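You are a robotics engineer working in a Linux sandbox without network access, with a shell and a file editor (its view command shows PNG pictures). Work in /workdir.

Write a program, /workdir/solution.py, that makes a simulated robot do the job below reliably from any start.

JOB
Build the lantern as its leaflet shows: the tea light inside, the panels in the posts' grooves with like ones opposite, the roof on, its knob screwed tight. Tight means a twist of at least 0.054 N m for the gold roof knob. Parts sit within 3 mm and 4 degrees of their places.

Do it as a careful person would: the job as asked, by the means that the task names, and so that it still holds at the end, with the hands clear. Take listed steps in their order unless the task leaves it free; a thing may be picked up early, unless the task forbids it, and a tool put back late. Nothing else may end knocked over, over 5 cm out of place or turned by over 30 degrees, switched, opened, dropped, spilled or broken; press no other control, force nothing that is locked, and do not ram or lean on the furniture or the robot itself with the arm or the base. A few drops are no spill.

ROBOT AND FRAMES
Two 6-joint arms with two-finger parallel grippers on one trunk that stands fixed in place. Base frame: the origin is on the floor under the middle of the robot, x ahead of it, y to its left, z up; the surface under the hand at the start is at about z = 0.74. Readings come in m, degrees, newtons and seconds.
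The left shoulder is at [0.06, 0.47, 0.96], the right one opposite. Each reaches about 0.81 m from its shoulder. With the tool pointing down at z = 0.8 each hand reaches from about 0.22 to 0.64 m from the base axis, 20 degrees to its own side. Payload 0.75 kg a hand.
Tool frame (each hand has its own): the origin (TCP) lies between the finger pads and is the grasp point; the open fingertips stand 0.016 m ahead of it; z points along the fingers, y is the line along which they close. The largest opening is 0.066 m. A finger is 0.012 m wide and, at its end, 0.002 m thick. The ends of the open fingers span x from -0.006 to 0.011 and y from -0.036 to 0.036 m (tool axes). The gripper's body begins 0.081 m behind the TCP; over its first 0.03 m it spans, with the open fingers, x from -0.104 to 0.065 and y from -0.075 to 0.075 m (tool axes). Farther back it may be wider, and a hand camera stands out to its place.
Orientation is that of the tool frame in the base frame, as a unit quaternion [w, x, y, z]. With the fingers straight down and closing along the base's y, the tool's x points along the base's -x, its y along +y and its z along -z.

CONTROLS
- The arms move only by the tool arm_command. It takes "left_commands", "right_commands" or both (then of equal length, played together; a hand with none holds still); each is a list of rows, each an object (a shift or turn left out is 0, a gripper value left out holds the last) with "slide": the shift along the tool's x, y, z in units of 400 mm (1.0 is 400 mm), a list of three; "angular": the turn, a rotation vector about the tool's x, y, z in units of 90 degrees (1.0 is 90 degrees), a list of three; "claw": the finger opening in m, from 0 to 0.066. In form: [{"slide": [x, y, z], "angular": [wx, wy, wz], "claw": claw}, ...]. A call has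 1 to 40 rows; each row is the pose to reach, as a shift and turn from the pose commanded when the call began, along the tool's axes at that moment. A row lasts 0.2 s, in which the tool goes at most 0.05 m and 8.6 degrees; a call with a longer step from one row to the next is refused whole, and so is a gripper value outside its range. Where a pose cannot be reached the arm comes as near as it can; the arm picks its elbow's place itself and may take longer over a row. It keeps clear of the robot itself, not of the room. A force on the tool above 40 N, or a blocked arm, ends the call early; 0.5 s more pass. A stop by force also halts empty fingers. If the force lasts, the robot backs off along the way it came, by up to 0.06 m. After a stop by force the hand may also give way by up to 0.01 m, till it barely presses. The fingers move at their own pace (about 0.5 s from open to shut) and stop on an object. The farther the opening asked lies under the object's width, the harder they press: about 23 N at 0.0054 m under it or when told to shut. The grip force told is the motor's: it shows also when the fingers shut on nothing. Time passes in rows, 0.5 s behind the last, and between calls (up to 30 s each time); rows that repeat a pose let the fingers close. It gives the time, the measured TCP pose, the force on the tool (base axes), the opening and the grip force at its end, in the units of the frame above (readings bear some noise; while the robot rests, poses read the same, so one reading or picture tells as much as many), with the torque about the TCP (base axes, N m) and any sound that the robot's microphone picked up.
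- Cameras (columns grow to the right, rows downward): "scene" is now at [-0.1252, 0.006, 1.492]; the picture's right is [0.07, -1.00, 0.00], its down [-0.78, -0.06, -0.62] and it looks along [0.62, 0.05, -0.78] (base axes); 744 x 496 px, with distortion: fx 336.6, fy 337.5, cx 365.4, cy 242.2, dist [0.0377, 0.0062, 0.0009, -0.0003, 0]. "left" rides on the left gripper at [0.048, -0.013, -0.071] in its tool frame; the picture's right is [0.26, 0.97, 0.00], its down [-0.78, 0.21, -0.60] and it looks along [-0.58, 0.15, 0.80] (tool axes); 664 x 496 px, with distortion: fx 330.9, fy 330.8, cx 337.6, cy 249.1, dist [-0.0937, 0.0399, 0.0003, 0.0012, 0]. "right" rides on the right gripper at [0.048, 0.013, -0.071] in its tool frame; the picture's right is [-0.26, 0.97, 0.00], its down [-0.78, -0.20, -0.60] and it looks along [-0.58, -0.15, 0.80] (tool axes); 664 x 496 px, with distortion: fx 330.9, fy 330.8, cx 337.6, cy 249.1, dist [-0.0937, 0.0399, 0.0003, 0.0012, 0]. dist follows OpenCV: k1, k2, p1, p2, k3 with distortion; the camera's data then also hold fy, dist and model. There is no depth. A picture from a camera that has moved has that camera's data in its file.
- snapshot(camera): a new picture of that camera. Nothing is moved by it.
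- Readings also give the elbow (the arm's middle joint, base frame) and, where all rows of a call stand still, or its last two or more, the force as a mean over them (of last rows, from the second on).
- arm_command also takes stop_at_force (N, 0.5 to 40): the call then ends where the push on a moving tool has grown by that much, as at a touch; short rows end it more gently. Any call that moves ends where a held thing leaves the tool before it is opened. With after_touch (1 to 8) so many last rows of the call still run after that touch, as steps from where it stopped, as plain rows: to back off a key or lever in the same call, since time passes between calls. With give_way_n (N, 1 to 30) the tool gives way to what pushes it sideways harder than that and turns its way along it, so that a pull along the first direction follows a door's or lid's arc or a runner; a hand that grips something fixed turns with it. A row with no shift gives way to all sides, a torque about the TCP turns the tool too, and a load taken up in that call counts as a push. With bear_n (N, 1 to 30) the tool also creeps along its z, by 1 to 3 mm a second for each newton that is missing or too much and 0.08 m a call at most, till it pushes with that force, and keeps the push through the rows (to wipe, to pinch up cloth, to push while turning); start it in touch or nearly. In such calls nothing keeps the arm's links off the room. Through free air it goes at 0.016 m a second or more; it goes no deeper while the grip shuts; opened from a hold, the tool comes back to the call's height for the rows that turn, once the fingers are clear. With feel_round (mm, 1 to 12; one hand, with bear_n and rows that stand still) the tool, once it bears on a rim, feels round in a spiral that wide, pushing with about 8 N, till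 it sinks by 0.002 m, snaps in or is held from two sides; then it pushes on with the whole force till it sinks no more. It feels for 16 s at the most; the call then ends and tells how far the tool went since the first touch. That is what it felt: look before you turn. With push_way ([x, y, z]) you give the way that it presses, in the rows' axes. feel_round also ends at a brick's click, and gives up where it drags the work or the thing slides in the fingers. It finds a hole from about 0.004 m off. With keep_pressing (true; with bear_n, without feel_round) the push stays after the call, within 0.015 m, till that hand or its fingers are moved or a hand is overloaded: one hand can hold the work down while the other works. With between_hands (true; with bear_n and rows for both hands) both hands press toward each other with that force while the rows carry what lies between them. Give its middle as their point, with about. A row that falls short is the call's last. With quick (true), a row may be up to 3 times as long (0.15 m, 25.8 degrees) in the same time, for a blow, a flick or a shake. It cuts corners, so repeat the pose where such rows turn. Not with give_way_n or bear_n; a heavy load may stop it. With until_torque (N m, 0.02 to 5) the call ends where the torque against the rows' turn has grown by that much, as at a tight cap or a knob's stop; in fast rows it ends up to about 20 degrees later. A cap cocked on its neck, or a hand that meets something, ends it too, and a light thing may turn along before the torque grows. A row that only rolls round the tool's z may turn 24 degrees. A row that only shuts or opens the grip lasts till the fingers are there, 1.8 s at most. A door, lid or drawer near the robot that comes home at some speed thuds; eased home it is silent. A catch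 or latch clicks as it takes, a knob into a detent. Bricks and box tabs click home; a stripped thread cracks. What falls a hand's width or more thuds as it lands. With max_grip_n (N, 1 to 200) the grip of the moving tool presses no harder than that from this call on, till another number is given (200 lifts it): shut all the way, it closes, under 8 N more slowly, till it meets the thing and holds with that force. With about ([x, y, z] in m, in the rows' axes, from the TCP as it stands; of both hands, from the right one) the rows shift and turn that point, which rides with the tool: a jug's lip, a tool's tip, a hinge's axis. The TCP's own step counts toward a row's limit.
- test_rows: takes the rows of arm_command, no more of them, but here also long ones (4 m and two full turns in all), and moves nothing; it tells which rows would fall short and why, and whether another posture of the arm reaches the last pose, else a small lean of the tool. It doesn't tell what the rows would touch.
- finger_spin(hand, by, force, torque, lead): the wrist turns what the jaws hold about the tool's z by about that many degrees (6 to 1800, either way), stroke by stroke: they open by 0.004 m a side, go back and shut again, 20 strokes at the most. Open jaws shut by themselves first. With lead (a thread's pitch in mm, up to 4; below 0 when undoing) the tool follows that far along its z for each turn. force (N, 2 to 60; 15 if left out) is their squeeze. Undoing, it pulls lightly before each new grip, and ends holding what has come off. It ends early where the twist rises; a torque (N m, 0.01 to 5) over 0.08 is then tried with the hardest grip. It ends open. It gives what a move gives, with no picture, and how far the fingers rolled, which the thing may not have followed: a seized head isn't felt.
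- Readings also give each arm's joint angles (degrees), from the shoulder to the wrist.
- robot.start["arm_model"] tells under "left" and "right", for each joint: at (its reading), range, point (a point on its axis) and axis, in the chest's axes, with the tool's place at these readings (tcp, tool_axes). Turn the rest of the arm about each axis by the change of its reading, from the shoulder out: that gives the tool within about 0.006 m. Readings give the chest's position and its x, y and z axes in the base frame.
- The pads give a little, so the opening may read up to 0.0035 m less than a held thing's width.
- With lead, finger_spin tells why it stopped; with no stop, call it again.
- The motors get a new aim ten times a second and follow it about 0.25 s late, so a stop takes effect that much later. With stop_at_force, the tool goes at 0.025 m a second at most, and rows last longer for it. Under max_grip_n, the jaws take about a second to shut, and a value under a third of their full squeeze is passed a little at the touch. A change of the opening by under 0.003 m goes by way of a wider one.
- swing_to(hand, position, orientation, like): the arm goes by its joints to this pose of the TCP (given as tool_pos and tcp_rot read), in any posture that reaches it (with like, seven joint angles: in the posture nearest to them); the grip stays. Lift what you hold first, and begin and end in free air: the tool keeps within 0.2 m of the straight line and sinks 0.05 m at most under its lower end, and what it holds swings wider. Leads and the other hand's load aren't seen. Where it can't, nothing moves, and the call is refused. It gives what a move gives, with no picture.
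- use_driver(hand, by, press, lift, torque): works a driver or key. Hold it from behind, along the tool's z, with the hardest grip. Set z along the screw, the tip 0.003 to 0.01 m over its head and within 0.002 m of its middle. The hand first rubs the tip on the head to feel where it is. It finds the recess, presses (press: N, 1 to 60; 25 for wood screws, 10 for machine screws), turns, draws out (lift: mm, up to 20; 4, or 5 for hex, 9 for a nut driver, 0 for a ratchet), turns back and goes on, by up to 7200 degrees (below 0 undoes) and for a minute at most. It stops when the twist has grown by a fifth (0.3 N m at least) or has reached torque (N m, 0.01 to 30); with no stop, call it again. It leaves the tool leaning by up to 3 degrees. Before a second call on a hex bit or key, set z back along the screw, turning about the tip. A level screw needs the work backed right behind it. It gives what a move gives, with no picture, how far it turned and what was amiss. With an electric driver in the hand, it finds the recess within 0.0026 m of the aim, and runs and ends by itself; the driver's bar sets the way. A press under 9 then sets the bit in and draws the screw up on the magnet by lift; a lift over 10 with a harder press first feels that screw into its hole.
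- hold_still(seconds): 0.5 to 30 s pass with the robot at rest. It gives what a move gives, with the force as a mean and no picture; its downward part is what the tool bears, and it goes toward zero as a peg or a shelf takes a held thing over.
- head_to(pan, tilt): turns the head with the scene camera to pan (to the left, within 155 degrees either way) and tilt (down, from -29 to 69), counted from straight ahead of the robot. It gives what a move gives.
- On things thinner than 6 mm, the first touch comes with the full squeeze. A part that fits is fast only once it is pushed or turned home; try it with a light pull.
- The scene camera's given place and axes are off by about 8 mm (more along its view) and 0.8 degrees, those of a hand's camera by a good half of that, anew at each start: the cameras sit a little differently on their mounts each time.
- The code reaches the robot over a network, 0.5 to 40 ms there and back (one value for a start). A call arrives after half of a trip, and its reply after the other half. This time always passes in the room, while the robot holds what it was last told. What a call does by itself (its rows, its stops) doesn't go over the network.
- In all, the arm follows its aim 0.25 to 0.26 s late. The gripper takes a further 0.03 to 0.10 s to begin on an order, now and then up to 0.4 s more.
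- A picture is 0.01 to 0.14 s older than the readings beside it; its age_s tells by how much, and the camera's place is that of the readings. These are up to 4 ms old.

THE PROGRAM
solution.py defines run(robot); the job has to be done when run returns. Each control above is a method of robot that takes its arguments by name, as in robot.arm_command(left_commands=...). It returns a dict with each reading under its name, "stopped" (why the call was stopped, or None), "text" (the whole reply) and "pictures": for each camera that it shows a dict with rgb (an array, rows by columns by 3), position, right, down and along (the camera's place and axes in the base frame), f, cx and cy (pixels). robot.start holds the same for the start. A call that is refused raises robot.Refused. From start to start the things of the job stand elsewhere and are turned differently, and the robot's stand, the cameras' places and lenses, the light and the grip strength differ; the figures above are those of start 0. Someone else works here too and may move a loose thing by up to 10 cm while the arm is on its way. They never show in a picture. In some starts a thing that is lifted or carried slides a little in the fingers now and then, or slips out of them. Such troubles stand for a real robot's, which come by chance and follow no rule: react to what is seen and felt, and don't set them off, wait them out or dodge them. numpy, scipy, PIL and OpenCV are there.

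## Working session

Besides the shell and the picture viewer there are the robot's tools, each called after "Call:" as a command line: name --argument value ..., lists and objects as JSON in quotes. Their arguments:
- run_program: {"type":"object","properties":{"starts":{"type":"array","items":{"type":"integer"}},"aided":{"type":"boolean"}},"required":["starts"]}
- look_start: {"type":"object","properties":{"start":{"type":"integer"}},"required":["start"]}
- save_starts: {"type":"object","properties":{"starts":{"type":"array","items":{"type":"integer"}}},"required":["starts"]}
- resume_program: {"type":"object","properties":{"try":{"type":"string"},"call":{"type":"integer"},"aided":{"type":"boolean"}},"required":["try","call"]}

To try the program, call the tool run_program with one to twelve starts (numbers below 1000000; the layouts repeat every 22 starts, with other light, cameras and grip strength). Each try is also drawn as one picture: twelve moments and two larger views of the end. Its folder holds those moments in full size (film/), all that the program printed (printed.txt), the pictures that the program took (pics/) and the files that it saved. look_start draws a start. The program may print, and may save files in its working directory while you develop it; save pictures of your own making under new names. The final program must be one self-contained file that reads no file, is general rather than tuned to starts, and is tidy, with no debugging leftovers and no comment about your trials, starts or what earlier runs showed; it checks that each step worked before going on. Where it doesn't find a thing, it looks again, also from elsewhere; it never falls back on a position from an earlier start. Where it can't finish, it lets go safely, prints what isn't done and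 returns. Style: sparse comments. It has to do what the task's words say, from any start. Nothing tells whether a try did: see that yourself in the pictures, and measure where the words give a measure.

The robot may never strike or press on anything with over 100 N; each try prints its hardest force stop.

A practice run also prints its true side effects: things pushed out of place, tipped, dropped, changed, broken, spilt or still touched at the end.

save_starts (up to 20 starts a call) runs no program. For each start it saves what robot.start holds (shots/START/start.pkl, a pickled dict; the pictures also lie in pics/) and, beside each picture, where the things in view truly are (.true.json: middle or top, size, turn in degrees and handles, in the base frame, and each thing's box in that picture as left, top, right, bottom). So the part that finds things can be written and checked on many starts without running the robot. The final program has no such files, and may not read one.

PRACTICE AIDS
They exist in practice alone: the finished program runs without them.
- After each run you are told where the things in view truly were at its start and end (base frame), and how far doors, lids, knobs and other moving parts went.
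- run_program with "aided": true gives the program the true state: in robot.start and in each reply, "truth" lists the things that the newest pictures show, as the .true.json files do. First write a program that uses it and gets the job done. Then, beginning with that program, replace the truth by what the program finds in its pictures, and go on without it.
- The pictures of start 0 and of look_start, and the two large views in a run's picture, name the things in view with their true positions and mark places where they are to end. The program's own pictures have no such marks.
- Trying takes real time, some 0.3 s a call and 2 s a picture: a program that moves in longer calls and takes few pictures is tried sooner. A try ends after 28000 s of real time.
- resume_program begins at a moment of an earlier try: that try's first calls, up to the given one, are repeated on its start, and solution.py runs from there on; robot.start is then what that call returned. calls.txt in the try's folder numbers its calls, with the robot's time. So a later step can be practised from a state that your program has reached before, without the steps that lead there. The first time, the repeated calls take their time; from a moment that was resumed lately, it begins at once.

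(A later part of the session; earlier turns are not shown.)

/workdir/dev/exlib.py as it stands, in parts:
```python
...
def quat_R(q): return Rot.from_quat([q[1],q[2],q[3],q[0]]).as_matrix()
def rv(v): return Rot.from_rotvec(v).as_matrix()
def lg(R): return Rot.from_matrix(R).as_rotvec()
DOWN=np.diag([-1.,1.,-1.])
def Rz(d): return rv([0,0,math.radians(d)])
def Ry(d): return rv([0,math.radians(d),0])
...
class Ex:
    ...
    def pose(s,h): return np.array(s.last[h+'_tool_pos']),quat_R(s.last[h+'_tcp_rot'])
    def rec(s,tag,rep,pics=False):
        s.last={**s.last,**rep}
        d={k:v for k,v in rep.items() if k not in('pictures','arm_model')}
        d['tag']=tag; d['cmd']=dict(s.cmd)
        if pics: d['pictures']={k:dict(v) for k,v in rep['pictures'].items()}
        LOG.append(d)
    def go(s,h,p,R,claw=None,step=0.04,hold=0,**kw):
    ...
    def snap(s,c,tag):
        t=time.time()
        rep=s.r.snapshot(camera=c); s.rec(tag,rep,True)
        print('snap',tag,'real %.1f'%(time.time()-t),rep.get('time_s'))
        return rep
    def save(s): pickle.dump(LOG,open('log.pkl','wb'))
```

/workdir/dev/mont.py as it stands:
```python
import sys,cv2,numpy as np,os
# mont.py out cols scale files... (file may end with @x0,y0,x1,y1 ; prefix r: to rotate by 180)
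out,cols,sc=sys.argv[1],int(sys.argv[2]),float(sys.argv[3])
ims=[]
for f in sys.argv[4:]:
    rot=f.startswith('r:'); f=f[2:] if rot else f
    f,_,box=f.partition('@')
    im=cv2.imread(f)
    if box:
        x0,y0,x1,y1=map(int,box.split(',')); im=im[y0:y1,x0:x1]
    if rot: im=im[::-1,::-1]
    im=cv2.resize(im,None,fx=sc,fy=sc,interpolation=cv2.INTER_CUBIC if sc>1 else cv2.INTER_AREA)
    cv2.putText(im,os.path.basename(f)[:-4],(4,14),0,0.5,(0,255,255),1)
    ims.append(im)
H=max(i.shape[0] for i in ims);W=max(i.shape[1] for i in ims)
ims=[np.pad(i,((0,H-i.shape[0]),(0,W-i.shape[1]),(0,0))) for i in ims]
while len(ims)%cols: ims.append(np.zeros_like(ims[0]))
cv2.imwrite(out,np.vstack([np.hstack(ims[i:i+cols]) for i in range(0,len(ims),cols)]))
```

View /tmp/m.png

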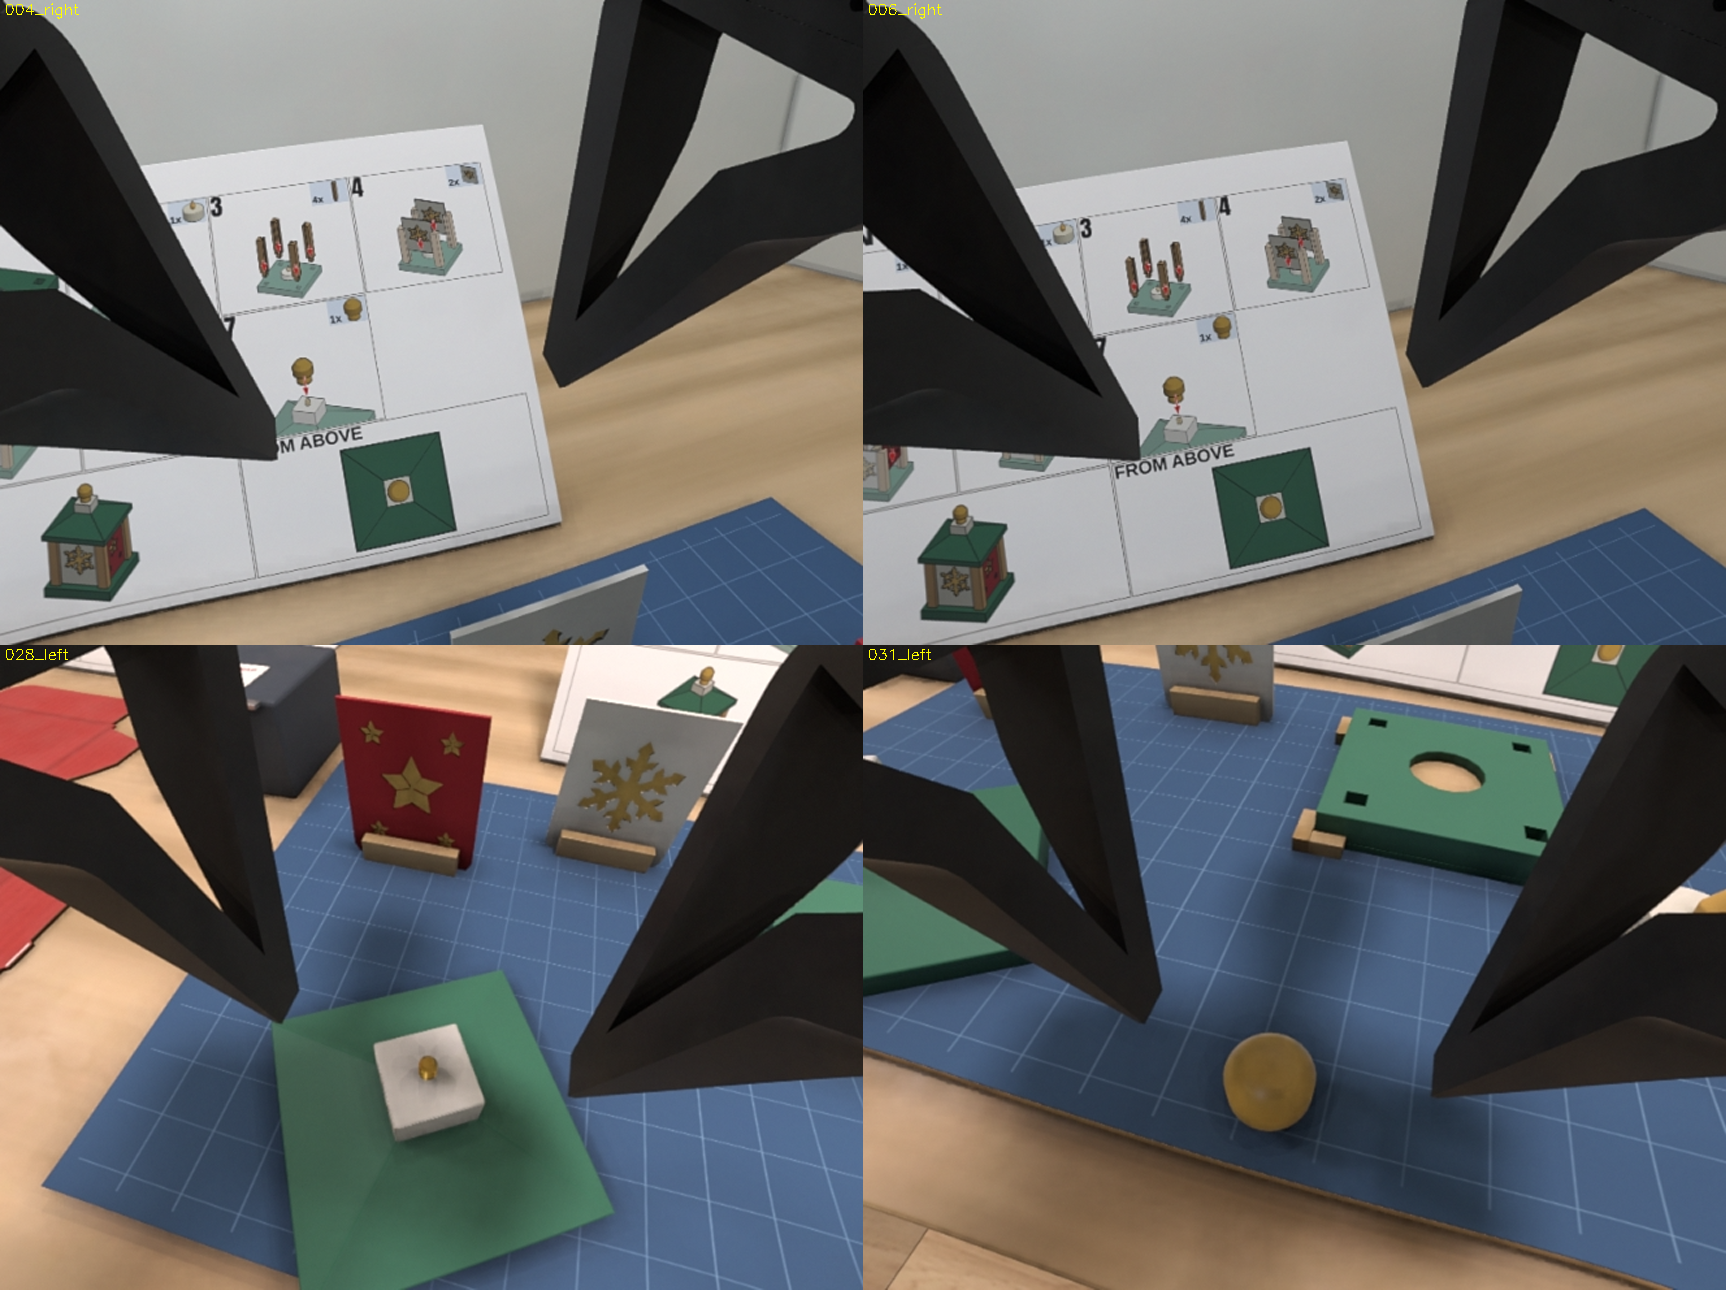

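```bash
cd /workdir; cat > dev/k0.py <<'EOF'
import pickle,numpy as np
from exlib import *
np.set_printoptions(precision=4,suppress=True,linewidth=200)
def fk(m,q):
    R=np.eye(3);t=np.zeros(3)
    for i in range(7):
        a=np.array(m['axis'][i]); 
        if not a.any(): continue
        a=a/np.linalg.norm(a)
        Ri=rv(a*np.radians(q[i]-m['at'][i])); p=np.array(m['point'][i])
        t=t+R@(p-Ri@p); R=R@Ri
    return R@np.array(m['tcp'])+t+[0,0,0.96], R@np.array(m['tool_axes']).T
if __name__=='__main__':
    for s in (0,1,10,20):
        d=pickle.load(open(f'../shots/{s}/start.pkl','rb'))
        for h in ('left','right'):
            m=d['arm_model'][h]
            p,R=fk(m,[0]*7); print(s,h,p,R.ravel())
            P=np.array(m['point']); print('   ',np.linalg.norm(P[3]-P[1]),np.linalg.norm(P[5]-P[3]),np.linalg.norm(np.array(m['tcp'])-P[5]))
    d=pickle.load(open(f'../shots/0/start.pkl','rb'))
    L=pickle.load(open('../runs/004_start0/log.pkl','rb'))
    for l in L:
        if l['tag']!='go': continue
        o=[]
        for h in ('left','right'):
            p,R=fk(d['arm_model'][h],l[h+'_joint angles'])
            o+=[(p-l[h+'_tool_pos'])*1000,np.degrees(lg(R@quat_R(l[h+'_tcp_rot']).T))]
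        print(np.round(np.hstack(o),2))
EOF
cd dev; python3 k0.py
```

```text
0 left [0.1193 0.47   1.7598] [ 1.      0.0009 -0.0008 -0.0009  1.      0.      0.0008 -0.      1.    ]
    0.30585939580140414 0.29997776584273705 0.19982081973608254
0 right [ 0.1195 -0.47    1.7598] [ 1.     -0.0009 -0.0009  0.0009  1.      0.      0.0009 -0.      1.    ]
    0.3058712474228331 0.3000494292612469 0.19971544757479326
1 left [0.1194 0.47   1.7597] [ 1.      0.0007 -0.0008 -0.0007  1.     -0.0001  0.0009  0.0001  1.    ]
    0.30583672114381555 0.29997014851481474 0.19971514714713054
1 right [ 0.1195 -0.47    1.7598] [ 1.     -0.0009 -0.0008  0.0009  1.     -0.0001  0.0008  0.0001  1.    ]
    0.3058443558413331 0.30005116230403106 0.19971251838580376
10 left [0.1194 0.47   1.7597] [ 1.      0.0009 -0.0007 -0.0009  1.      0.      0.0007  0.      1.    ]
    0.3058334841053216 0.3000191660544373 0.19973565029808774
10 right [ 0.1194 -0.47    1.7597] [ 1.     -0.0005 -0.0008  0.0005  1.      0.      0.0008 -0.      1.    ]
    0.30582512977190085 0.29995769701742947 0.19981301258927056
20 left [0.1193 0.47   1.7598] [ 1.      0.0009 -0.0008 -0.0009  1.      0.      0.0008 -0.      1.    ]
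    0.3058193420959505 0.30007034175339614 0.19974085711240952
20 right [ 0.1195 -0.47    1.7597] [ 1.     -0.0006 -0.0007  0.0006  1.      0.      0.0007  0.      1.    ]
    0.3058839812739464 0.29997348216134034 0.19971026513426895
[-0.06 -0.1   0.06 -0.03  0.1   0.03  0.21 -0.01 -0.07 -0.12 -0.01  0.04]
[ 0.07 -0.05  0.    0.01 -0.05 -0.08  0.16 -0.27  0.72  0.07 -0.09 -0.06]
[-0.16  0.32  0.09 -0.07  0.    0.04  0.1   0.08 -0.34  0.03 -0.04  0.15]
[ 0.04  0.22  0.09 -0.07  0.    0.04  0.35 -0.02  0.45  0.   -0.13  0.01]
[-0.16  0.36 -0.32 -0.02  0.09  0.04 -0.06  0.   -0.59  0.06  0.09  0.07]
[ 0.09  0.29  0.17 -0.07  0.    0.04  0.04  0.08 -0.47 -0.12  0.03 -0.06]
[ 0.29  0.19  0.17 -0.07  0.    0.04 -0.37  0.06 -0.31 -0.1   0.08  0.04]
[-0.02  0.32 -0.34 -0.02  0.09  0.04  0.02  0.27  0.7   0.11 -0.15 -0.04]
[ 0.08  0.22 -0.44 -0.02  0.09  0.04 -0.2  -0.09 -0.21 -0.06  0.01  0.04]
[ 0.13  0.25  0.05  0.04  0.    0.04  0.01  0.04  0.18 -0.03 -0.04 -0.  ]
[ 0.13  0.05 -0.05  0.04  0.    0.04 -0.12  0.19 -0.01 -0.01 -0.05  0.  ]
[ 0.13  0.05 -0.15  0.04  0.    0.04  0.12  0.27  0.16 -0.   -0.02  0.07]
[ 0.04 -0.15  0.04 -0.01 -0.04  0.03 -0.11 -0.36 -0.35 -0.    0.09 -0.03]
[ 0.2   0.3  -0.23 -0.06  0.    0.05  0.13 -0.14 -0.09  0.02 -0.01 -0.03]
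[-0.08  0.01  0.13 -0.03  0.02 -0.07 -0.07 -0.14 -0.09  0.02 -0.01 -0.03]
```

```bash
cd /workdir; cat >> dev/exlib.py <<'EOF'

SIDE={'left':-1.,'right':1.}
def fk(h,q):
    s=SIDE[h]
    R1=Rz(s*q[0])@Ry(q[1]); p=np.array([0.06,-s*0.47,0.96])+R1@[0.05955,0,0.3]
    R2=R1@Ry(q[2]); p=p+R2@[0,0,0.3]
    R=R2@Rz(s*q[3])@Ry(q[4])@Rz(s*q[5])
    return p+R@[0,0,0.19974],R
def ik(h,p,R):
    s=SIDE[h]; w=np.array(p)-R[:,2]*0.19974-[0.06,-s*0.47,0.96]
    L1=math.hypot(0.05955,0.3); a0=math.atan2(0.05955,0.3); D=np.linalg.norm(w)
    c=(D*D-L1*L1-0.09)/(2*L1*0.3)
    if abs(c)>1: return None,D
    e=math.acos(c); q1=math.degrees(math.atan2(w[1],w[0]))
    q2=math.degrees(math.atan2(math.hypot(w[0],w[1]),w[2])-math.atan2(0.3*math.sin(e),L1+0.3*c)-a0)
    q3=math.degrees(e+a0)
    M=(Rz(q1)@Ry(q2+q3)).T@R
    q5=math.degrees(math.acos(np.clip(M[2,2],-1,1))); q4=math.degrees(math.atan2(M[1,2],M[0,2])); q6=math.degrees(math.atan2(M[2,1],-M[2,0]))
    return np.array([s*q1,q2,q3,s*q4,q5,s*q6]),D
def tool(az,lean,yaw):
    """tool z leans by `lean` toward azimuth az; yaw turns the upright tool"""
    return rv(np.radians(lean)*np.array([math.sin(math.radians(az)),-math.cos(math.radians(az)),0]))@Rz(yaw)@DOWN
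def swing(e,h,p,R):
    q,D=ik(h,p,R); print('swing',h,np.round(p,3),None if q is None else np.round(q,1),round(D,3))
    x=Rot.from_matrix(R).as_quat()
    try:
        rep=e.r.swing_to(hand=h,position=[float(v) for v in p],orientation=[x[3],x[0],x[1],x[2]],like=[q[0],q[1],0,q[2],q[3],q[4],q[5]])
    except e.r.Refused as ex:
        print('refused',ex); return
    e.cmd[h]=(np.array(p,float),R); e.rec('swing',rep)
    pm,Rm=e.pose(h)
    print('   err mm',np.round((pm-p)*1000,1),'deg',np.round(np.degrees(lg(Rm@R.T)),2),rep[h+'_joint angles'],rep['stopped'],rep['time_s'])
    return rep
EOF
cat > dev/e2.py <<'EOF'
def run(robot):
    e=Ex(robot)
    swing(e,'left',[0.35,0.35,1.0],DOWN)
    e.snap('scene','scene')
    def view(h,p,R,tag):
        if ik(h,p,R)[1]>0.603: print('far',tag); return
        e.go(h,p,R); e.snap(h,tag)
    # start 19: base (0.44,-0.08)
    view('right',[0.44,-0.08,0.97],DOWN,'top')
    view('right',[0.44,-0.08,0.97],tool(0,-30,0),'top')
    view('right',[0.44,-0.08,0.87],tool(0,-20,0),'base')
    view('right',[0.44,-0.08,0.82],tool(0,-20,0),'base')
    view('right',[0.40,-0.12,0.80],tool(0,-20,0),'base')
    view('right',[0.40,-0.12,0.93],tool(0,-20,0),'base')
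    for y in (-0.225,-0.275,-0.325,-0.375):
        view('right',[0.31,y,0.895],tool(0,-30,0),'post')
    view('right',[0.31,-0.3,0.93],tool(0,0,0),'post')
    view('right',[0.26,-0.3,0.93],tool(0,0,0),'post')
    view('right',[0.25,-0.3,0.83],tool(0,20,0),'post')
    view('right',[0.25,-0.3,0.93],tool(0,0,0),'post')
    view('right',[0.41,-0.35,0.93],tool(0,0,0),'panel')
    view('right',[0.42,-0.35,0.84],tool(0,10,0),'panel')
    view('right',[0.42,-0.35,0.93],tool(0,0,0),'panel')
    swing(e,'right',[0.50,-0.23,0.93],tool(0,0,90))
    e.snap('right','panel')
    swing(e,'right',[0.46,-0.23,0.93],tool(0,20,180))
    e.snap('right','panel')
    view('right',[0.35,-0.3,0.93],tool(0,0,180),'post')
    swing(e,'right',[0.35,-0.35,1.0],DOWN)
    view('left',[0.33,0.0,0.90],DOWN,'light')
    view('left',[0.31,0.0,0.81],DOWN,'light')
    view('left',[0.28,0.0,0.80],tool(0,20,0),'light')
    view('left',[0.28,0.0,0.90],tool(0,20,0),'light')
    view('left',[0.28,0.13,0.90],tool(0,20,0),'roof')
    view('left',[0.28,0.13,0.80],tool(0,25,0),'roof')
    view('left',[0.28,0.13,0.90],tool(0,0,0),'roof')
    view('left',[0.375,0.13,0.86],tool(0,-30,0),'roof')
    view('left',[0.375,0.13,0.97],tool(0,0,0),'roof')
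    view('left',[0.55,0.03,0.97],tool(-20,35,0),'leaf')
    e.save()
EOF
cat dev/exlib.py dev/e2.py > solution.py
```

```text
(no output)
```

Call:
run_program --starts '[19]'

```text
start 19: the program ran to its end; ended at 45 s after 61 calls; force stops 0; side effects: none; picture: runs/005_start19/film.png
truly, at the start (base frame, m): battery tea light middle [0.328, 0.004, 0.771], turned -46.0 degrees; grooved corner post middle [0.31, -0.225, 0.809], turned 0.0 degrees; grooved corner post middle [0.31, -0.275, 0.809], turned 0.0 degrees; grooved corner post middle [0.31, -0.325, 0.809], turned 90.0 degrees; grooved corner post middle [0.31, -0.375, 0.809], turned -90.0 degrees; white snowflake panel middle [0.499, 0.07, 0.8], turned -90.0 degrees; red star panel middle [0.459, -0.35, 0.8], turned -90.0 degrees; white snowflake panel middle [0.499, -0.23, 0.8], turned -90.0 degrees; red star panel middle [0.459, 0.19, 0.8], turned -90.0 degrees; lantern roof middle [0.375, 0.13, 0.781], turned 162.0 degrees; gold roof knob middle [0.407, -0.205, 0.767], turned 93.0 degrees; lantern base middle [0.44, -0.08, 0.761], turned -90.0 degrees; blue project board middle [0.4, -0.08, 0.754], turned -90.0 degrees; address label middle [0.526, 0.36, 0.815], turned -90.0 degrees; lantern leaflet middle [0.726, -0.081, 0.873], turned -90.0 degrees; label feeder middle [0.566, 0.36, 0.777], turned -90.0 degrees
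truly, at the end (base frame, m): battery tea light middle [0.328, 0.004, 0.771], turned -46.0 degrees; grooved corner post middle [0.31, -0.225, 0.809], turned 0.0 degrees; grooved corner post middle [0.31, -0.275, 0.809], turned 0.0 degrees; grooved corner post middle [0.31, -0.325, 0.809], turned 90.0 degrees; grooved corner post middle [0.31, -0.375, 0.809], turned -90.0 degrees; white snowflake panel middle [0.499, 0.07, 0.8], turned -90.0 degrees; red star panel middle [0.459, -0.35, 0.8], turned -90.0 degrees; white snowflake panel middle [0.499, -0.23, 0.8], turned -90.0 degrees; red star panel middle [0.459, 0.19, 0.8], turned -90.0 degrees; lantern roof middle [0.375, 0.13, 0.781], turned 162.0 degrees; gold roof knob middle [0.407, -0.205, 0.767], turned 93.0 degrees; lantern leaflet middle [0.726, -0.081, 0.873], turned -90.0 degrees; lantern base middle [0.439, -0.081, 0.761], turned -90.0 degrees; blue project board middle [0.4, -0.08, 0.754], turned -90.0 degrees; address label middle [0.526, 0.36, 0.815], turned -90.0 degrees; label feeder middle [0.566, 0.36, 0.777], turned -90.0 degrees
truly, parts that move: red mailer right inner wall turns from 90 (shut) to 0 (open) degrees: 0 at the start, 0 to 0 on the way, 0 at the end; red mailer right wall top turns from 90 (shut) to 0 (open) degrees: 0 at the start, 0 to 0 on the way, 0 at the end; red mailer right outer wall turns from 90 (shut) to 0 (open) degrees: -0 at the start, -0 to -0 on the way, -0 at the end; red mailer right front ear turns from 90 (shut) to 0 (open) degrees: -0 at the start, -0 to -0 on the way, -0 at the end
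7 -0.1  -0.31] F [1.3, 0.1, 2.6] w 0.0663 None t 20.6 real 1.2 []
snap panel real 1.4 None
right go [ 0.42 -0.35  0.93] err mm [ -2.1  -0.5 -14.1] deg [-0.57  1.38  0.23] F [0.8, 1.1, -3.3] w 0.0663 None t 21.8 real 1.0 []
snap panel real 1.4 None
swing right [ 0.5  -0.23  0.93] [ 28.6  31.2  69.5   0.   79.3 -61.4] 0.529
   err mm [-2.3 -2.6 -5.1] deg [-0.57  0.73 -0.49] [28.5, 31.4, 0.0, 70.3, -0.2, 79.2, -61.0] None 23.6
snap panel real 1.4 None
swing right [ 0.46 -0.23  0.93] [  35.9   14.6   98.4  -14.9   51.5 -136.4] 0.439
   err mm [ -1.7  -1.9 -19.3] deg [-1.31  2.28 -0.46] [35.7, 17.0, 0.0, 98.3, -14.5, 51.8, -136.4] None 25.4
snap panel real 1.8 None
right go [ 0.35 -0.3   0.93] err mm [ -1.8   1.6 -10.1] deg [-1.15  1.26  0.  ] F [4.4, 3.8, -1.7] w 0.0663 None t 26.9 real 1.1 []
snap post real 1.6 None
swing right [ 0.35 -0.35  1.  ] [ 22.5  -7.3 109.9   0.   77.4  22.5] 0.395
   err mm [ -2.    0.1 -13.6] deg [-1.03  2.41  0.46] [22.7, -5.3, 0.0, 110.4, 0.0, 77.5, 22.2] None 29.9
left go [0.33 0.   0.9 ] err mm [-1.5  5.2 -8.1] deg [0.92 0.46 0.11] F [-5.1, 9.8, -2.1] w 0.066 None t 32.4 real 1.8 []
snap light real 1.8 None
left go [0.31 0.   0.81] err mm [ 1.3  2.8 -0.8] deg [0.46 0.23 0.11] F [1.7, -1.7, 1.4] w 0.066 None t 33.6 real 0.8 []
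snap light real 1.4 None
left go [0.28 0.   0.8 ] err mm [ -1.    8.6 -24. ] deg [2.71 1.58 0.48] F [3.0, -10.2, -4.0] w 0.066 None t 34.8 real 0.9 []
snap light real 1.5 None
left go [0.28 0.   0.9 ] err mm [ -1.1   5.6 -28.1] deg [ 3.26  1.   -0.01] F [-0.1, 1.6, -4.2] w 0.066 None t 36.0 real 1.1 []
snap light real 1.5 None
left go [0.28 0.13 0.9 ] err mm [ -2.1  -0.1 -15.4] deg [2.16 1.   0.27] F [2.1, -7.4, -0.4] w 0.066 None t 37.4 real 1.4 []
snap roof real 1.5 None
left go [0.28 0.13 0.8 ] err mm [1.1 1.2 1.3] deg [-0.15  0.29  0.67] F [0.2, -1.7, 2.9] w 0.066 None t 38.6 real 1.1 []
snap roof real 1.8 None
left go [0.28 0.13 0.9 ] err mm [ -3.4   5.1 -22.2] deg [ 2.52  0.92 -0.11] F [0.3, 1.3, -4.2] w 0.066 None t 40.0 real 1.0 []
snap roof real 1.5 None
left go [0.375 0.13  0.86 ] err mm [-3.7  3.  -4.2] deg [0.89 0.02 0.24] F [-8.3, 6.3, 0.1] w 0.066 None t 41.4 real 1.2 []
snap roof real 1.5 None
left go [0.375 0.13  0.97 ] err mm [  1.4   0.2 -22.4] deg [1.95 2.06 0.  ] F [7.4, -7.6, 1.7] w 0.066 None t 42.7 real 1.2 []
snap roof real 1.5 None
left go [0.55 0.03 0.97] err mm [ -6.4  -0.7 -12.3] deg [ 1.02  1.73 -0.25] F [-8.5, 9.3, -2.3] w 0.066 None t 44.5 real 1.6 []
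snap leaf real 1.8 None
```

```bash
cd /workdir; cut -c1-150 runs/005_start19/printed.txt | grep -v snap | head -18; ls runs/005_start19/pics/*.png | xargs -n1 basename | tr '\n' ' '; P=runs/005_start19/pics; F=($(ls $P/*right.png)); python3 dev/mont.py /tmp/m.png 3 1 r:${F[2]} r:${F[3]} r:${F[4]} r:${F[6]} r:${F[7]} r:${F[9]} r:${F[10]} r:${F[11]} r:${F[13]}
```

```text
swing left [0.35 0.35 1.  ] [ 22.5  -7.3 109.9  -0.   77.4  22.5] 0.395
   err mm [ 0.6 -2.3 -9.2] deg [0.57 1.6  0.23] [22.8, -5.5, 0.0, 109.8, 0.1, 77.5, 22.8] None 1.9
right go [ 0.44 -0.08  0.97] err mm [-0.1 -1.7  2.3] deg [-0.23  0.23  0.  ] F [-7.7, -7.9, -2.7] w 0.0663 None t 3.9 real 1.7 []
far top
right go [ 0.44 -0.08  0.87] err mm [0.  0.2 2.6] deg [-0.19 -0.66  0.27] F [-9.1, -7.5, -0.7] w 0.0663 None t 5.1 real 1.1 []
right go [ 0.44 -0.08  0.82] err mm [1.1 1.6 4.4] deg [ 0.27 -0.55  0.19] F [0.9, 1.5, 2.1] w 0.0663 None t 6.1 real 0.7 []
right go [ 0.4  -0.12  0.8 ] err mm [ -1.9  -1.2 -12.6] deg [-1.04  0.98  0.07] F [7.3, 5.8, -2.4] w 0.0663 None t 7.1 real 1.2 []
right go [ 0.4  -0.12  0.93] err mm [ -0.1  -0.6 -20.7] deg [-1.71  1.56  0.19] F [1.0, 0.3, -2.7] w 0.0663 None t 8.5 real 1.3 []
right go [ 0.31  -0.225  0.895] err mm [-1.  -1.1 -7.9] deg [-1.03  1.21  0.16] F [6.4, 5.5, -1.2] w 0.0663 None t 10.0 real 1.2 []
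right go [ 0.31  -0.275  0.895] err mm [-1.3 -0.4 -6.6] deg [-0.61  1.43 -0.07] F [6.3, 3.2, -1.3] w 0.0663 None t 11.0 real 1.0 []
right go [ 0.31  -0.325  0.895] err mm [-1.9  2.1 -5.8] deg [-0.25  1.32 -0.05] F [6.6, 2.2, -1.8] w 0.0663 None t 12.0 real 0.9 []
right go [ 0.31  -0.375  0.895] err mm [-0.8  2.8 -4.9] deg [0.   1.32 0.  ] F [6.8, 1.9, -1.9] w 0.0663 None t 13.0 real 1.0 []
right go [ 0.31 -0.3   0.93] err mm [-0.4  0.1 -4.9] deg [-0.46  1.26 -0.23] F [6.1, 2.8, 0.8] w 0.0663 None t 14.5 real 1.3 []
right go [ 0.26 -0.3   0.93] err mm [ 2.7  0.6 -3.2] deg [-0.57  0.69 -0.23] F [5.4, 4.5, -0.1] w 0.0663 None t 15.4 real 0.7 []
right go [ 0.25 -0.3   0.83] err mm [4.9 3.1 6.3] deg [ 0.52 -0.39 -0.96] F [-0.9, 0.4, 2.5] w 0.0663 None t 16.6 real 0.8 []
right go [ 0.25 -0.3   0.93] err mm [-0.9 -0.1 -6.9] deg [-1.03  0.46  0.46] F [-0.6, 1.1, -3.4] w 0.0663 None t 17.8 real 1.1 []
right go [ 0.41 -0.35  0.93] err mm [-3.4  2.   3.6] deg [ 0.23 -0.23  0.23] F [-5.8, -1.6, -0.8] w 0.0663 None t 19.4 real 1.0 []
right go [ 0.42 -0.35  0.84] err mm [2.7 3.4 5.8] deg [ 0.37 -0.1  -0.31] F [1.3, 0.1, 2.6] w 0.0663 None t 20.6 real 1.2 []
000_left.png 000_right.png 000_scene.png 002_scene.png 004_right.png 006_right.png 008_right.png 011_right.png 013_right.png 015_right.png 017_right.png 019_right.png 022_right.png 024_right.png 026_right.png 028_right.png 030_right.png 033_right.png 035_right.png 037_right.png 039_right.png 042_right.png 044_right.png 048_left.png 050_left.png 052_left.png 054_left.png 056_left.png 059_left.png 061_left.png 063_left.png 065_left.png 068_left.png 
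```

View /tmp/m.png

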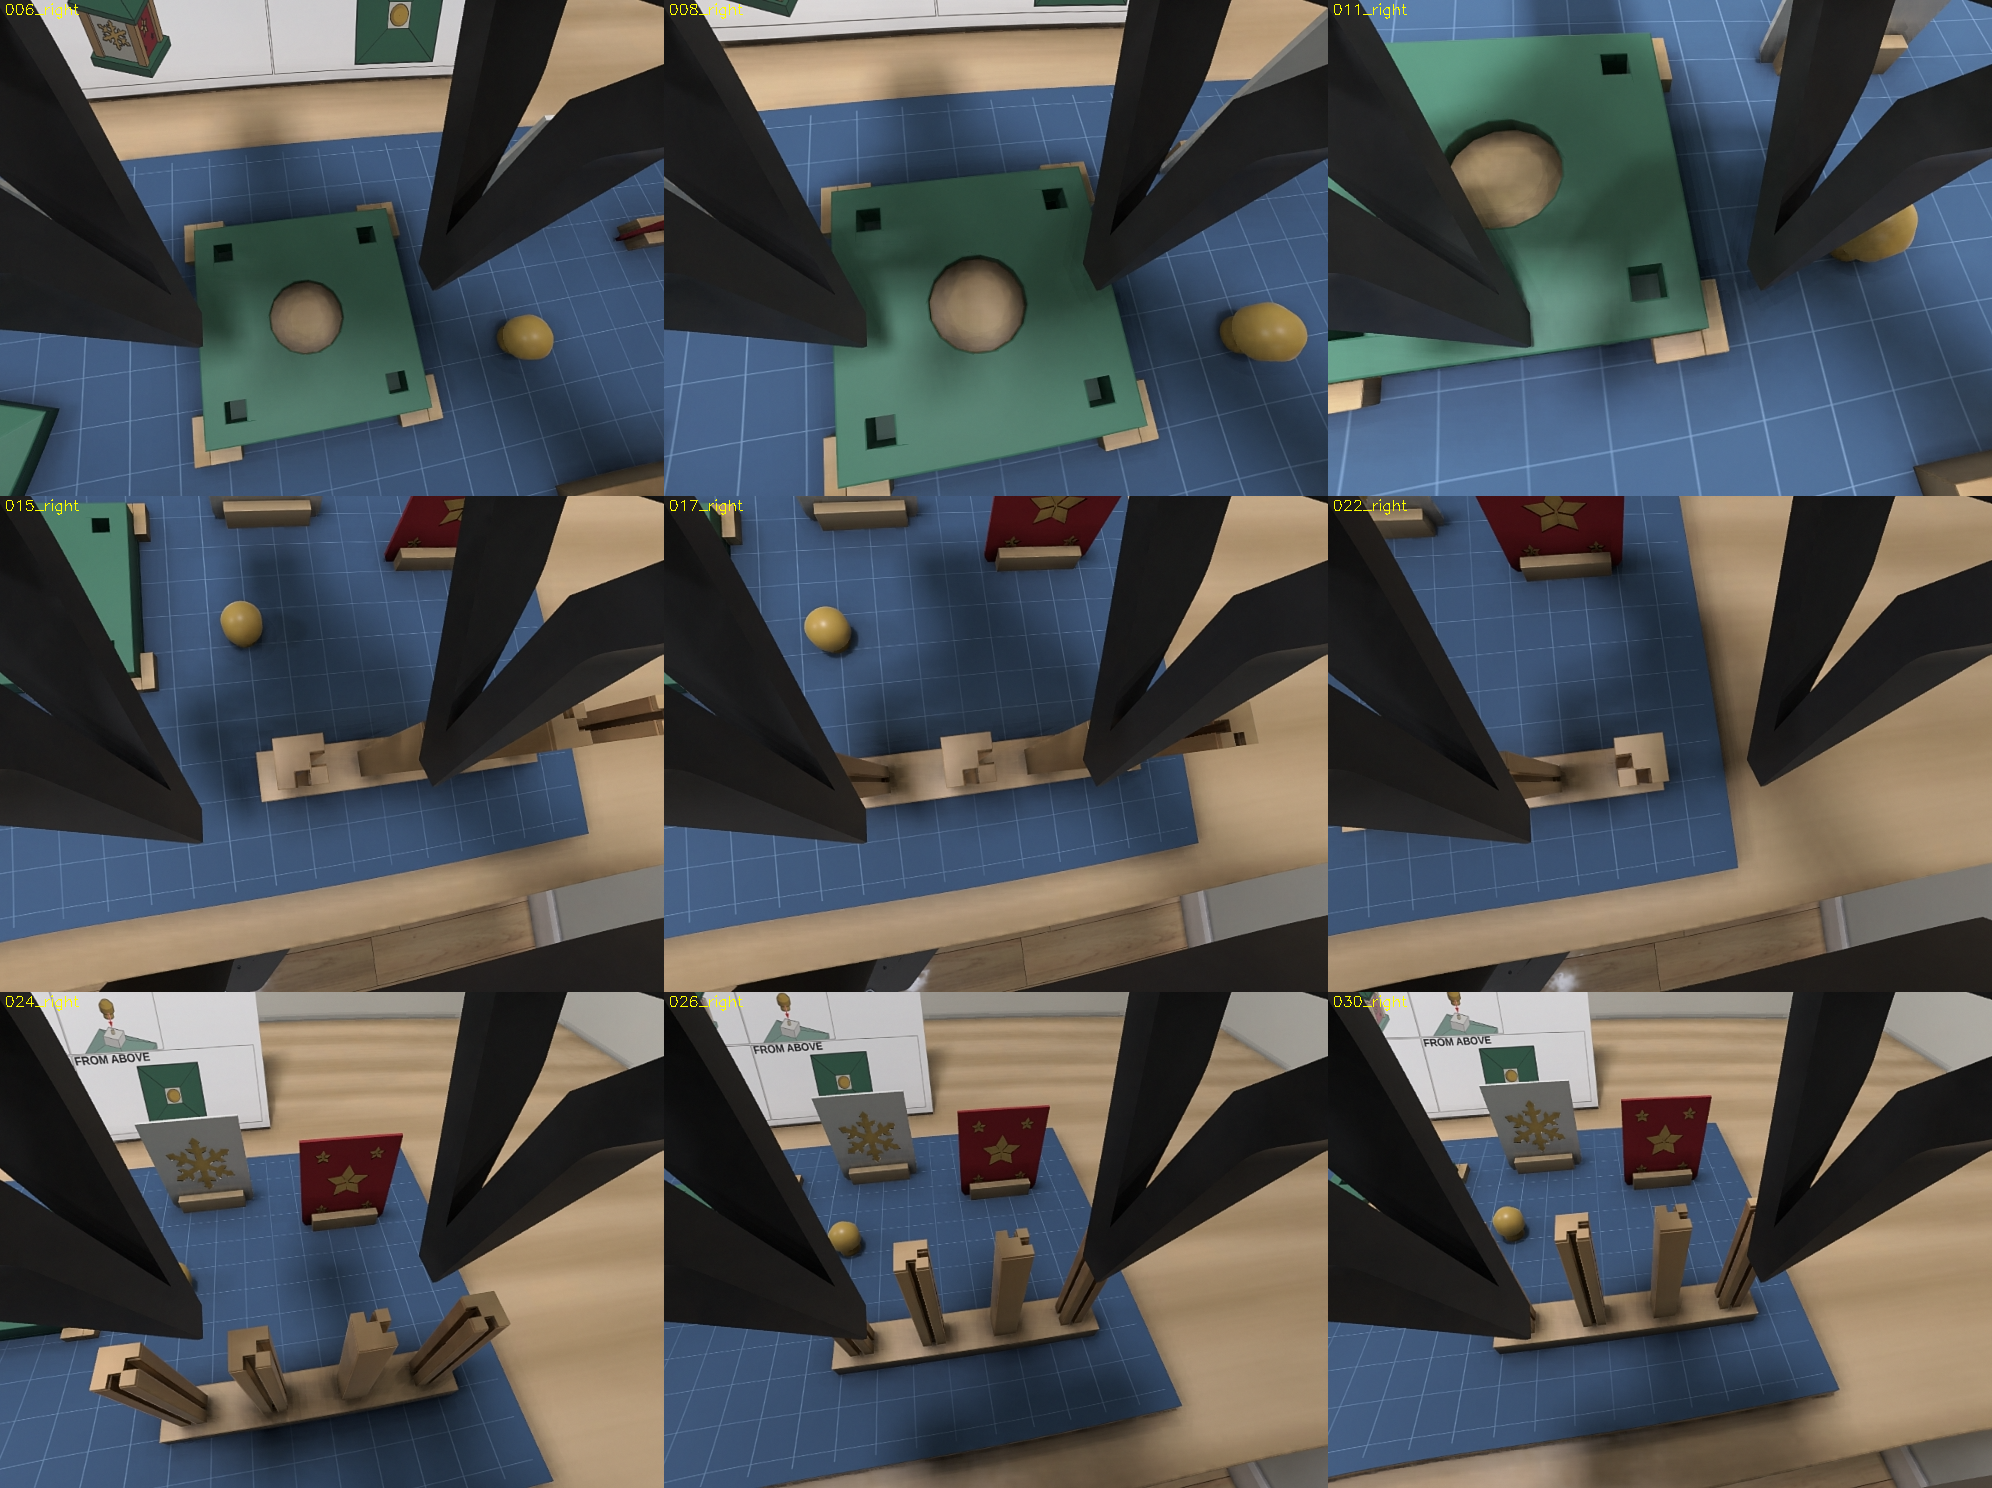

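```bash
cd /workdir; P=runs/005_start19/pics; python3 dev/mont.py /tmp/m.png 3 1 r:$P/028_right.png r:$P/035_right.png r:$P/039_right.png r:$P/042_right.png r:$P/050_left.png r:$P/052_left.png r:$P/059_left.png r:$P/063_left.png r:$P/068_left.png
```

```text
(no output)
```

View /tmp/m.png

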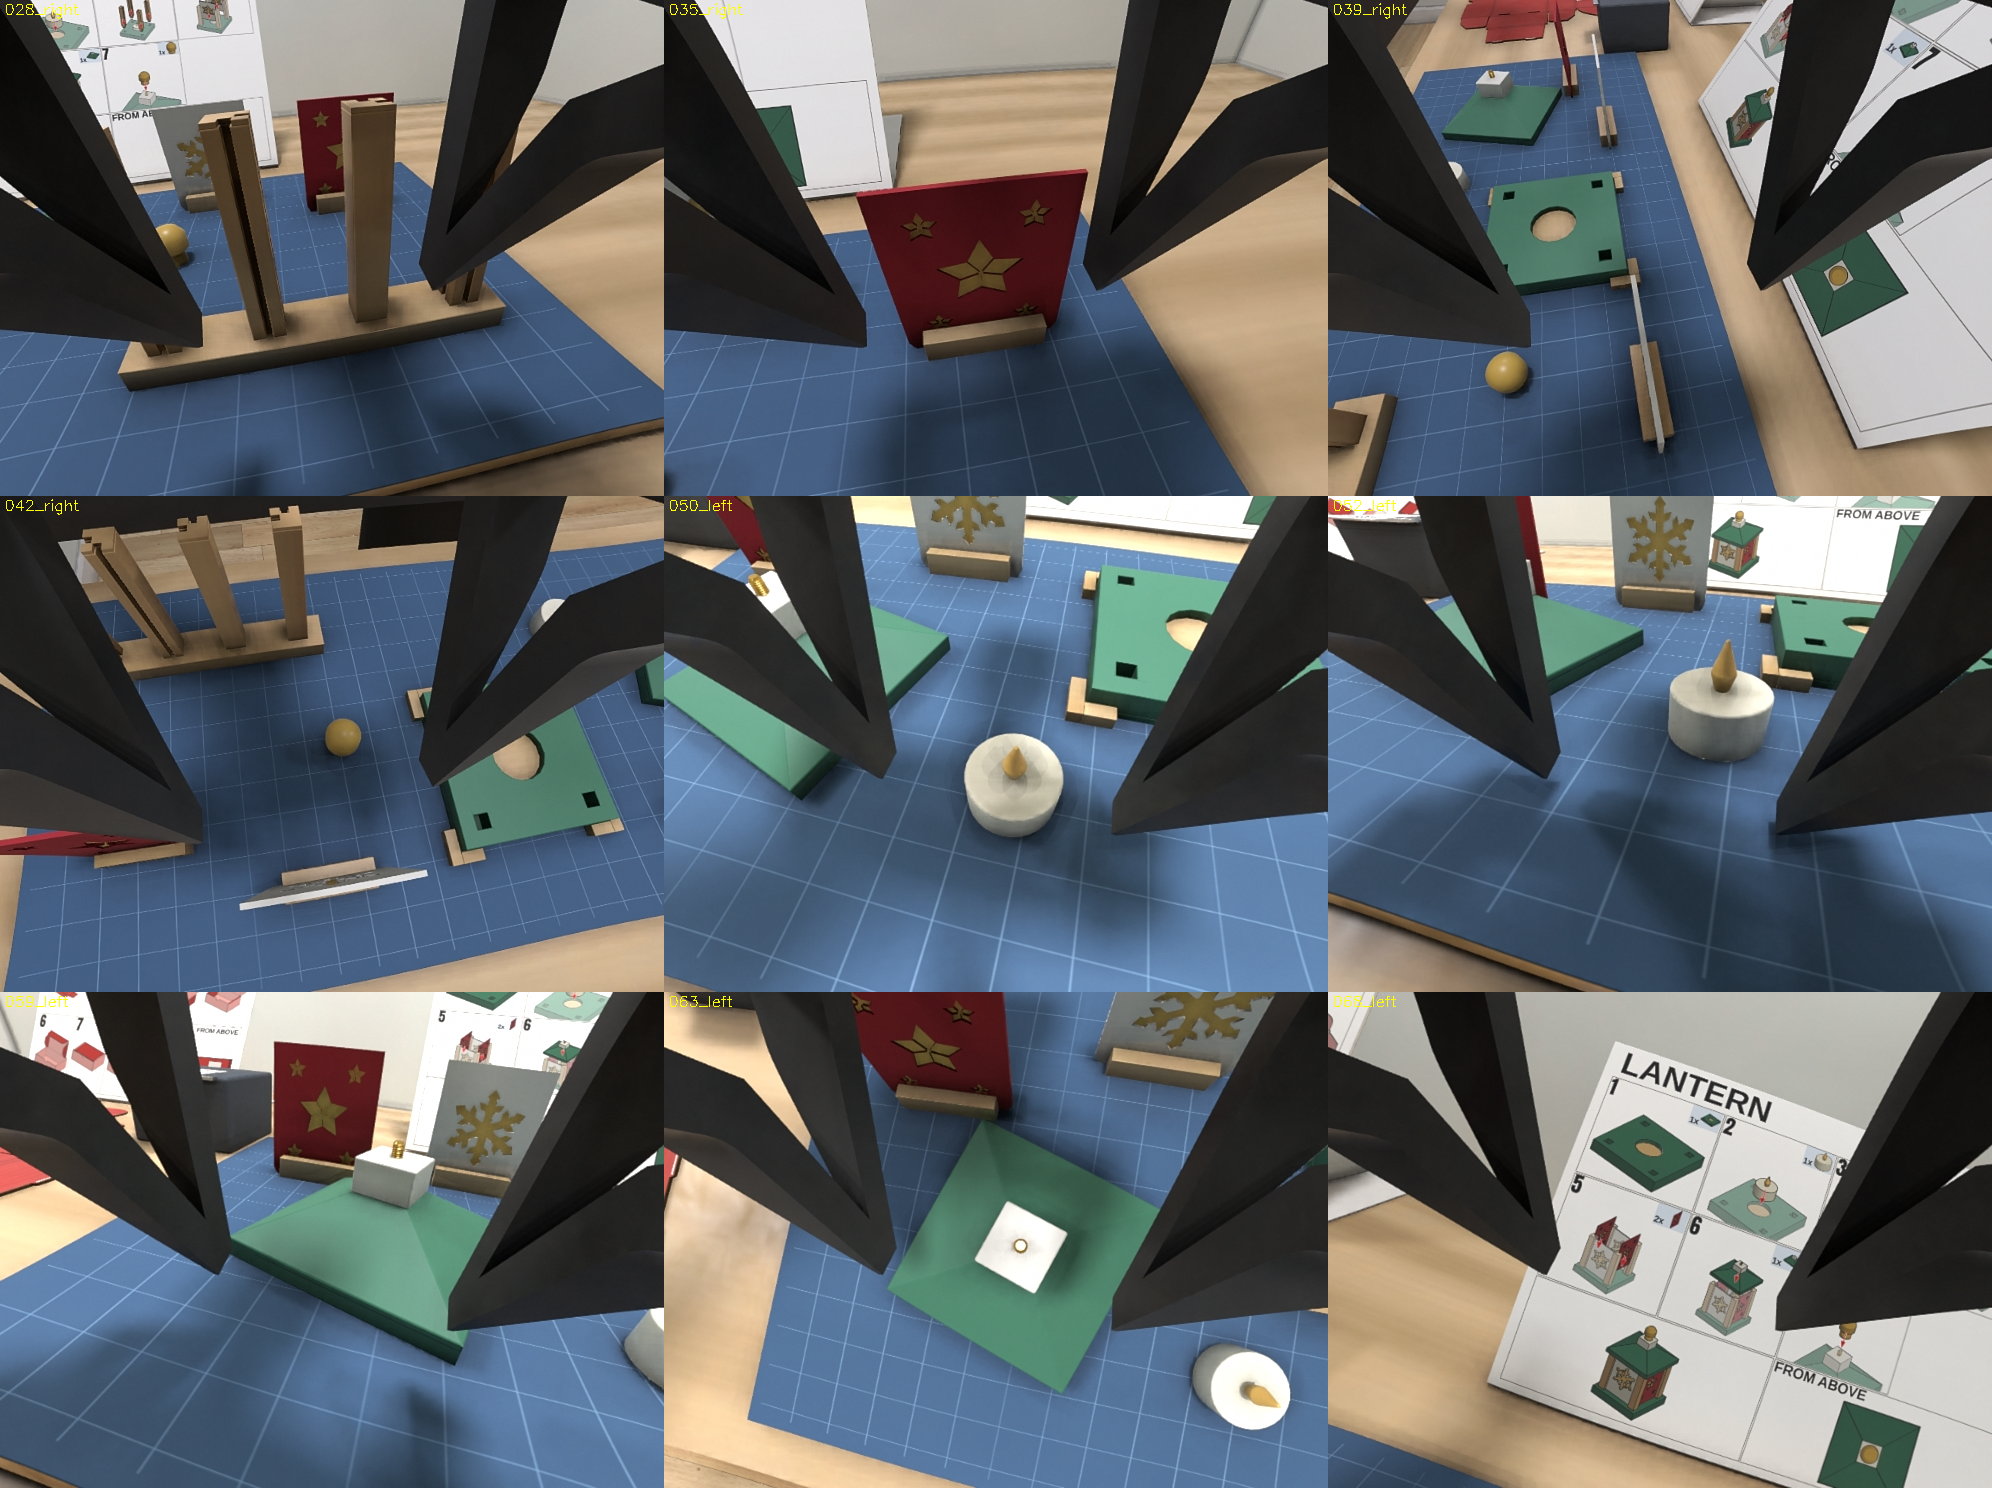

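```bash
cd /workdir; cat > dev/v0.py <<'EOF'
import pickle,numpy as np,cv2,json
from exlib import *
np.set_printoptions(precision=4,suppress=True,linewidth=200)
def cam_of(p):
    R=np.array([p['right'],p['down'],p['along']],float).T
    u,_,vt=np.linalg.svd(R); R=u@vt
    K=np.array([[p['f'],0,p['cx']],[0,p['fy'],p['cy']],[0,0,1.]])
    return R,np.array(p['position'],float),K,np.array(p['dist'],float)
def proj(cam,P):
    R,t,K,d=cam; X=(P-t)@R; z=np.maximum(X[...,2],1e-4); x=X[...,0]/z;y=X[...,1]/z; r2=np.minimum(x*x+y*y,4)
    k=1+d[0]*r2+d[1]*r2*r2
    xd=x*k+2*d[2]*x*y+d[3]*(r2+2*x*x); yd=y*k+d[2]*(r2+2*y*y)+2*d[3]*x*y
    return np.stack([K[0,0]*xd+K[0,2],K[1,1]*yd+K[1,2]],-1)
def rect(im,cam,x0,x1,y0,y1,z,res):
    X,Y=np.meshgrid(np.arange(x1,x0,-res),np.arange(y1,y0,-res),indexing='ij')
    uv=proj(cam,np.stack([X,Y,np.full_like(X,z)],-1)).astype(np.float32)
    return cv2.remap(im,uv[...,0],uv[...,1],cv2.INTER_CUBIC)
def pics(run):
    return [(l['tag'],c,p,l) for l in pickle.load(open(f'/workdir/runs/{run}/log.pkl','rb')) if 'pictures' in l for c,p in l['pictures'].items()]
if __name__=='__main__':
    P=pics('005_start19')
    out=[]
    for i in (1,11,17,26):
        t,c,p,l=P[i]
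        im=rect(p['rgb'],cam_of(p),0.2,0.6,-0.48,0.32,0.752,0.001)
        cv2.rectangle(im,(40,35),(760,365),(255,0,0),1); out.append(im)
    cv2.imwrite('/tmp/m.png',np.vstack([np.hstack(out[:2]),np.hstack(out[2:])])[...,::-1])
EOF
cd dev; python3 v0.py
```

```text
(no output)
```

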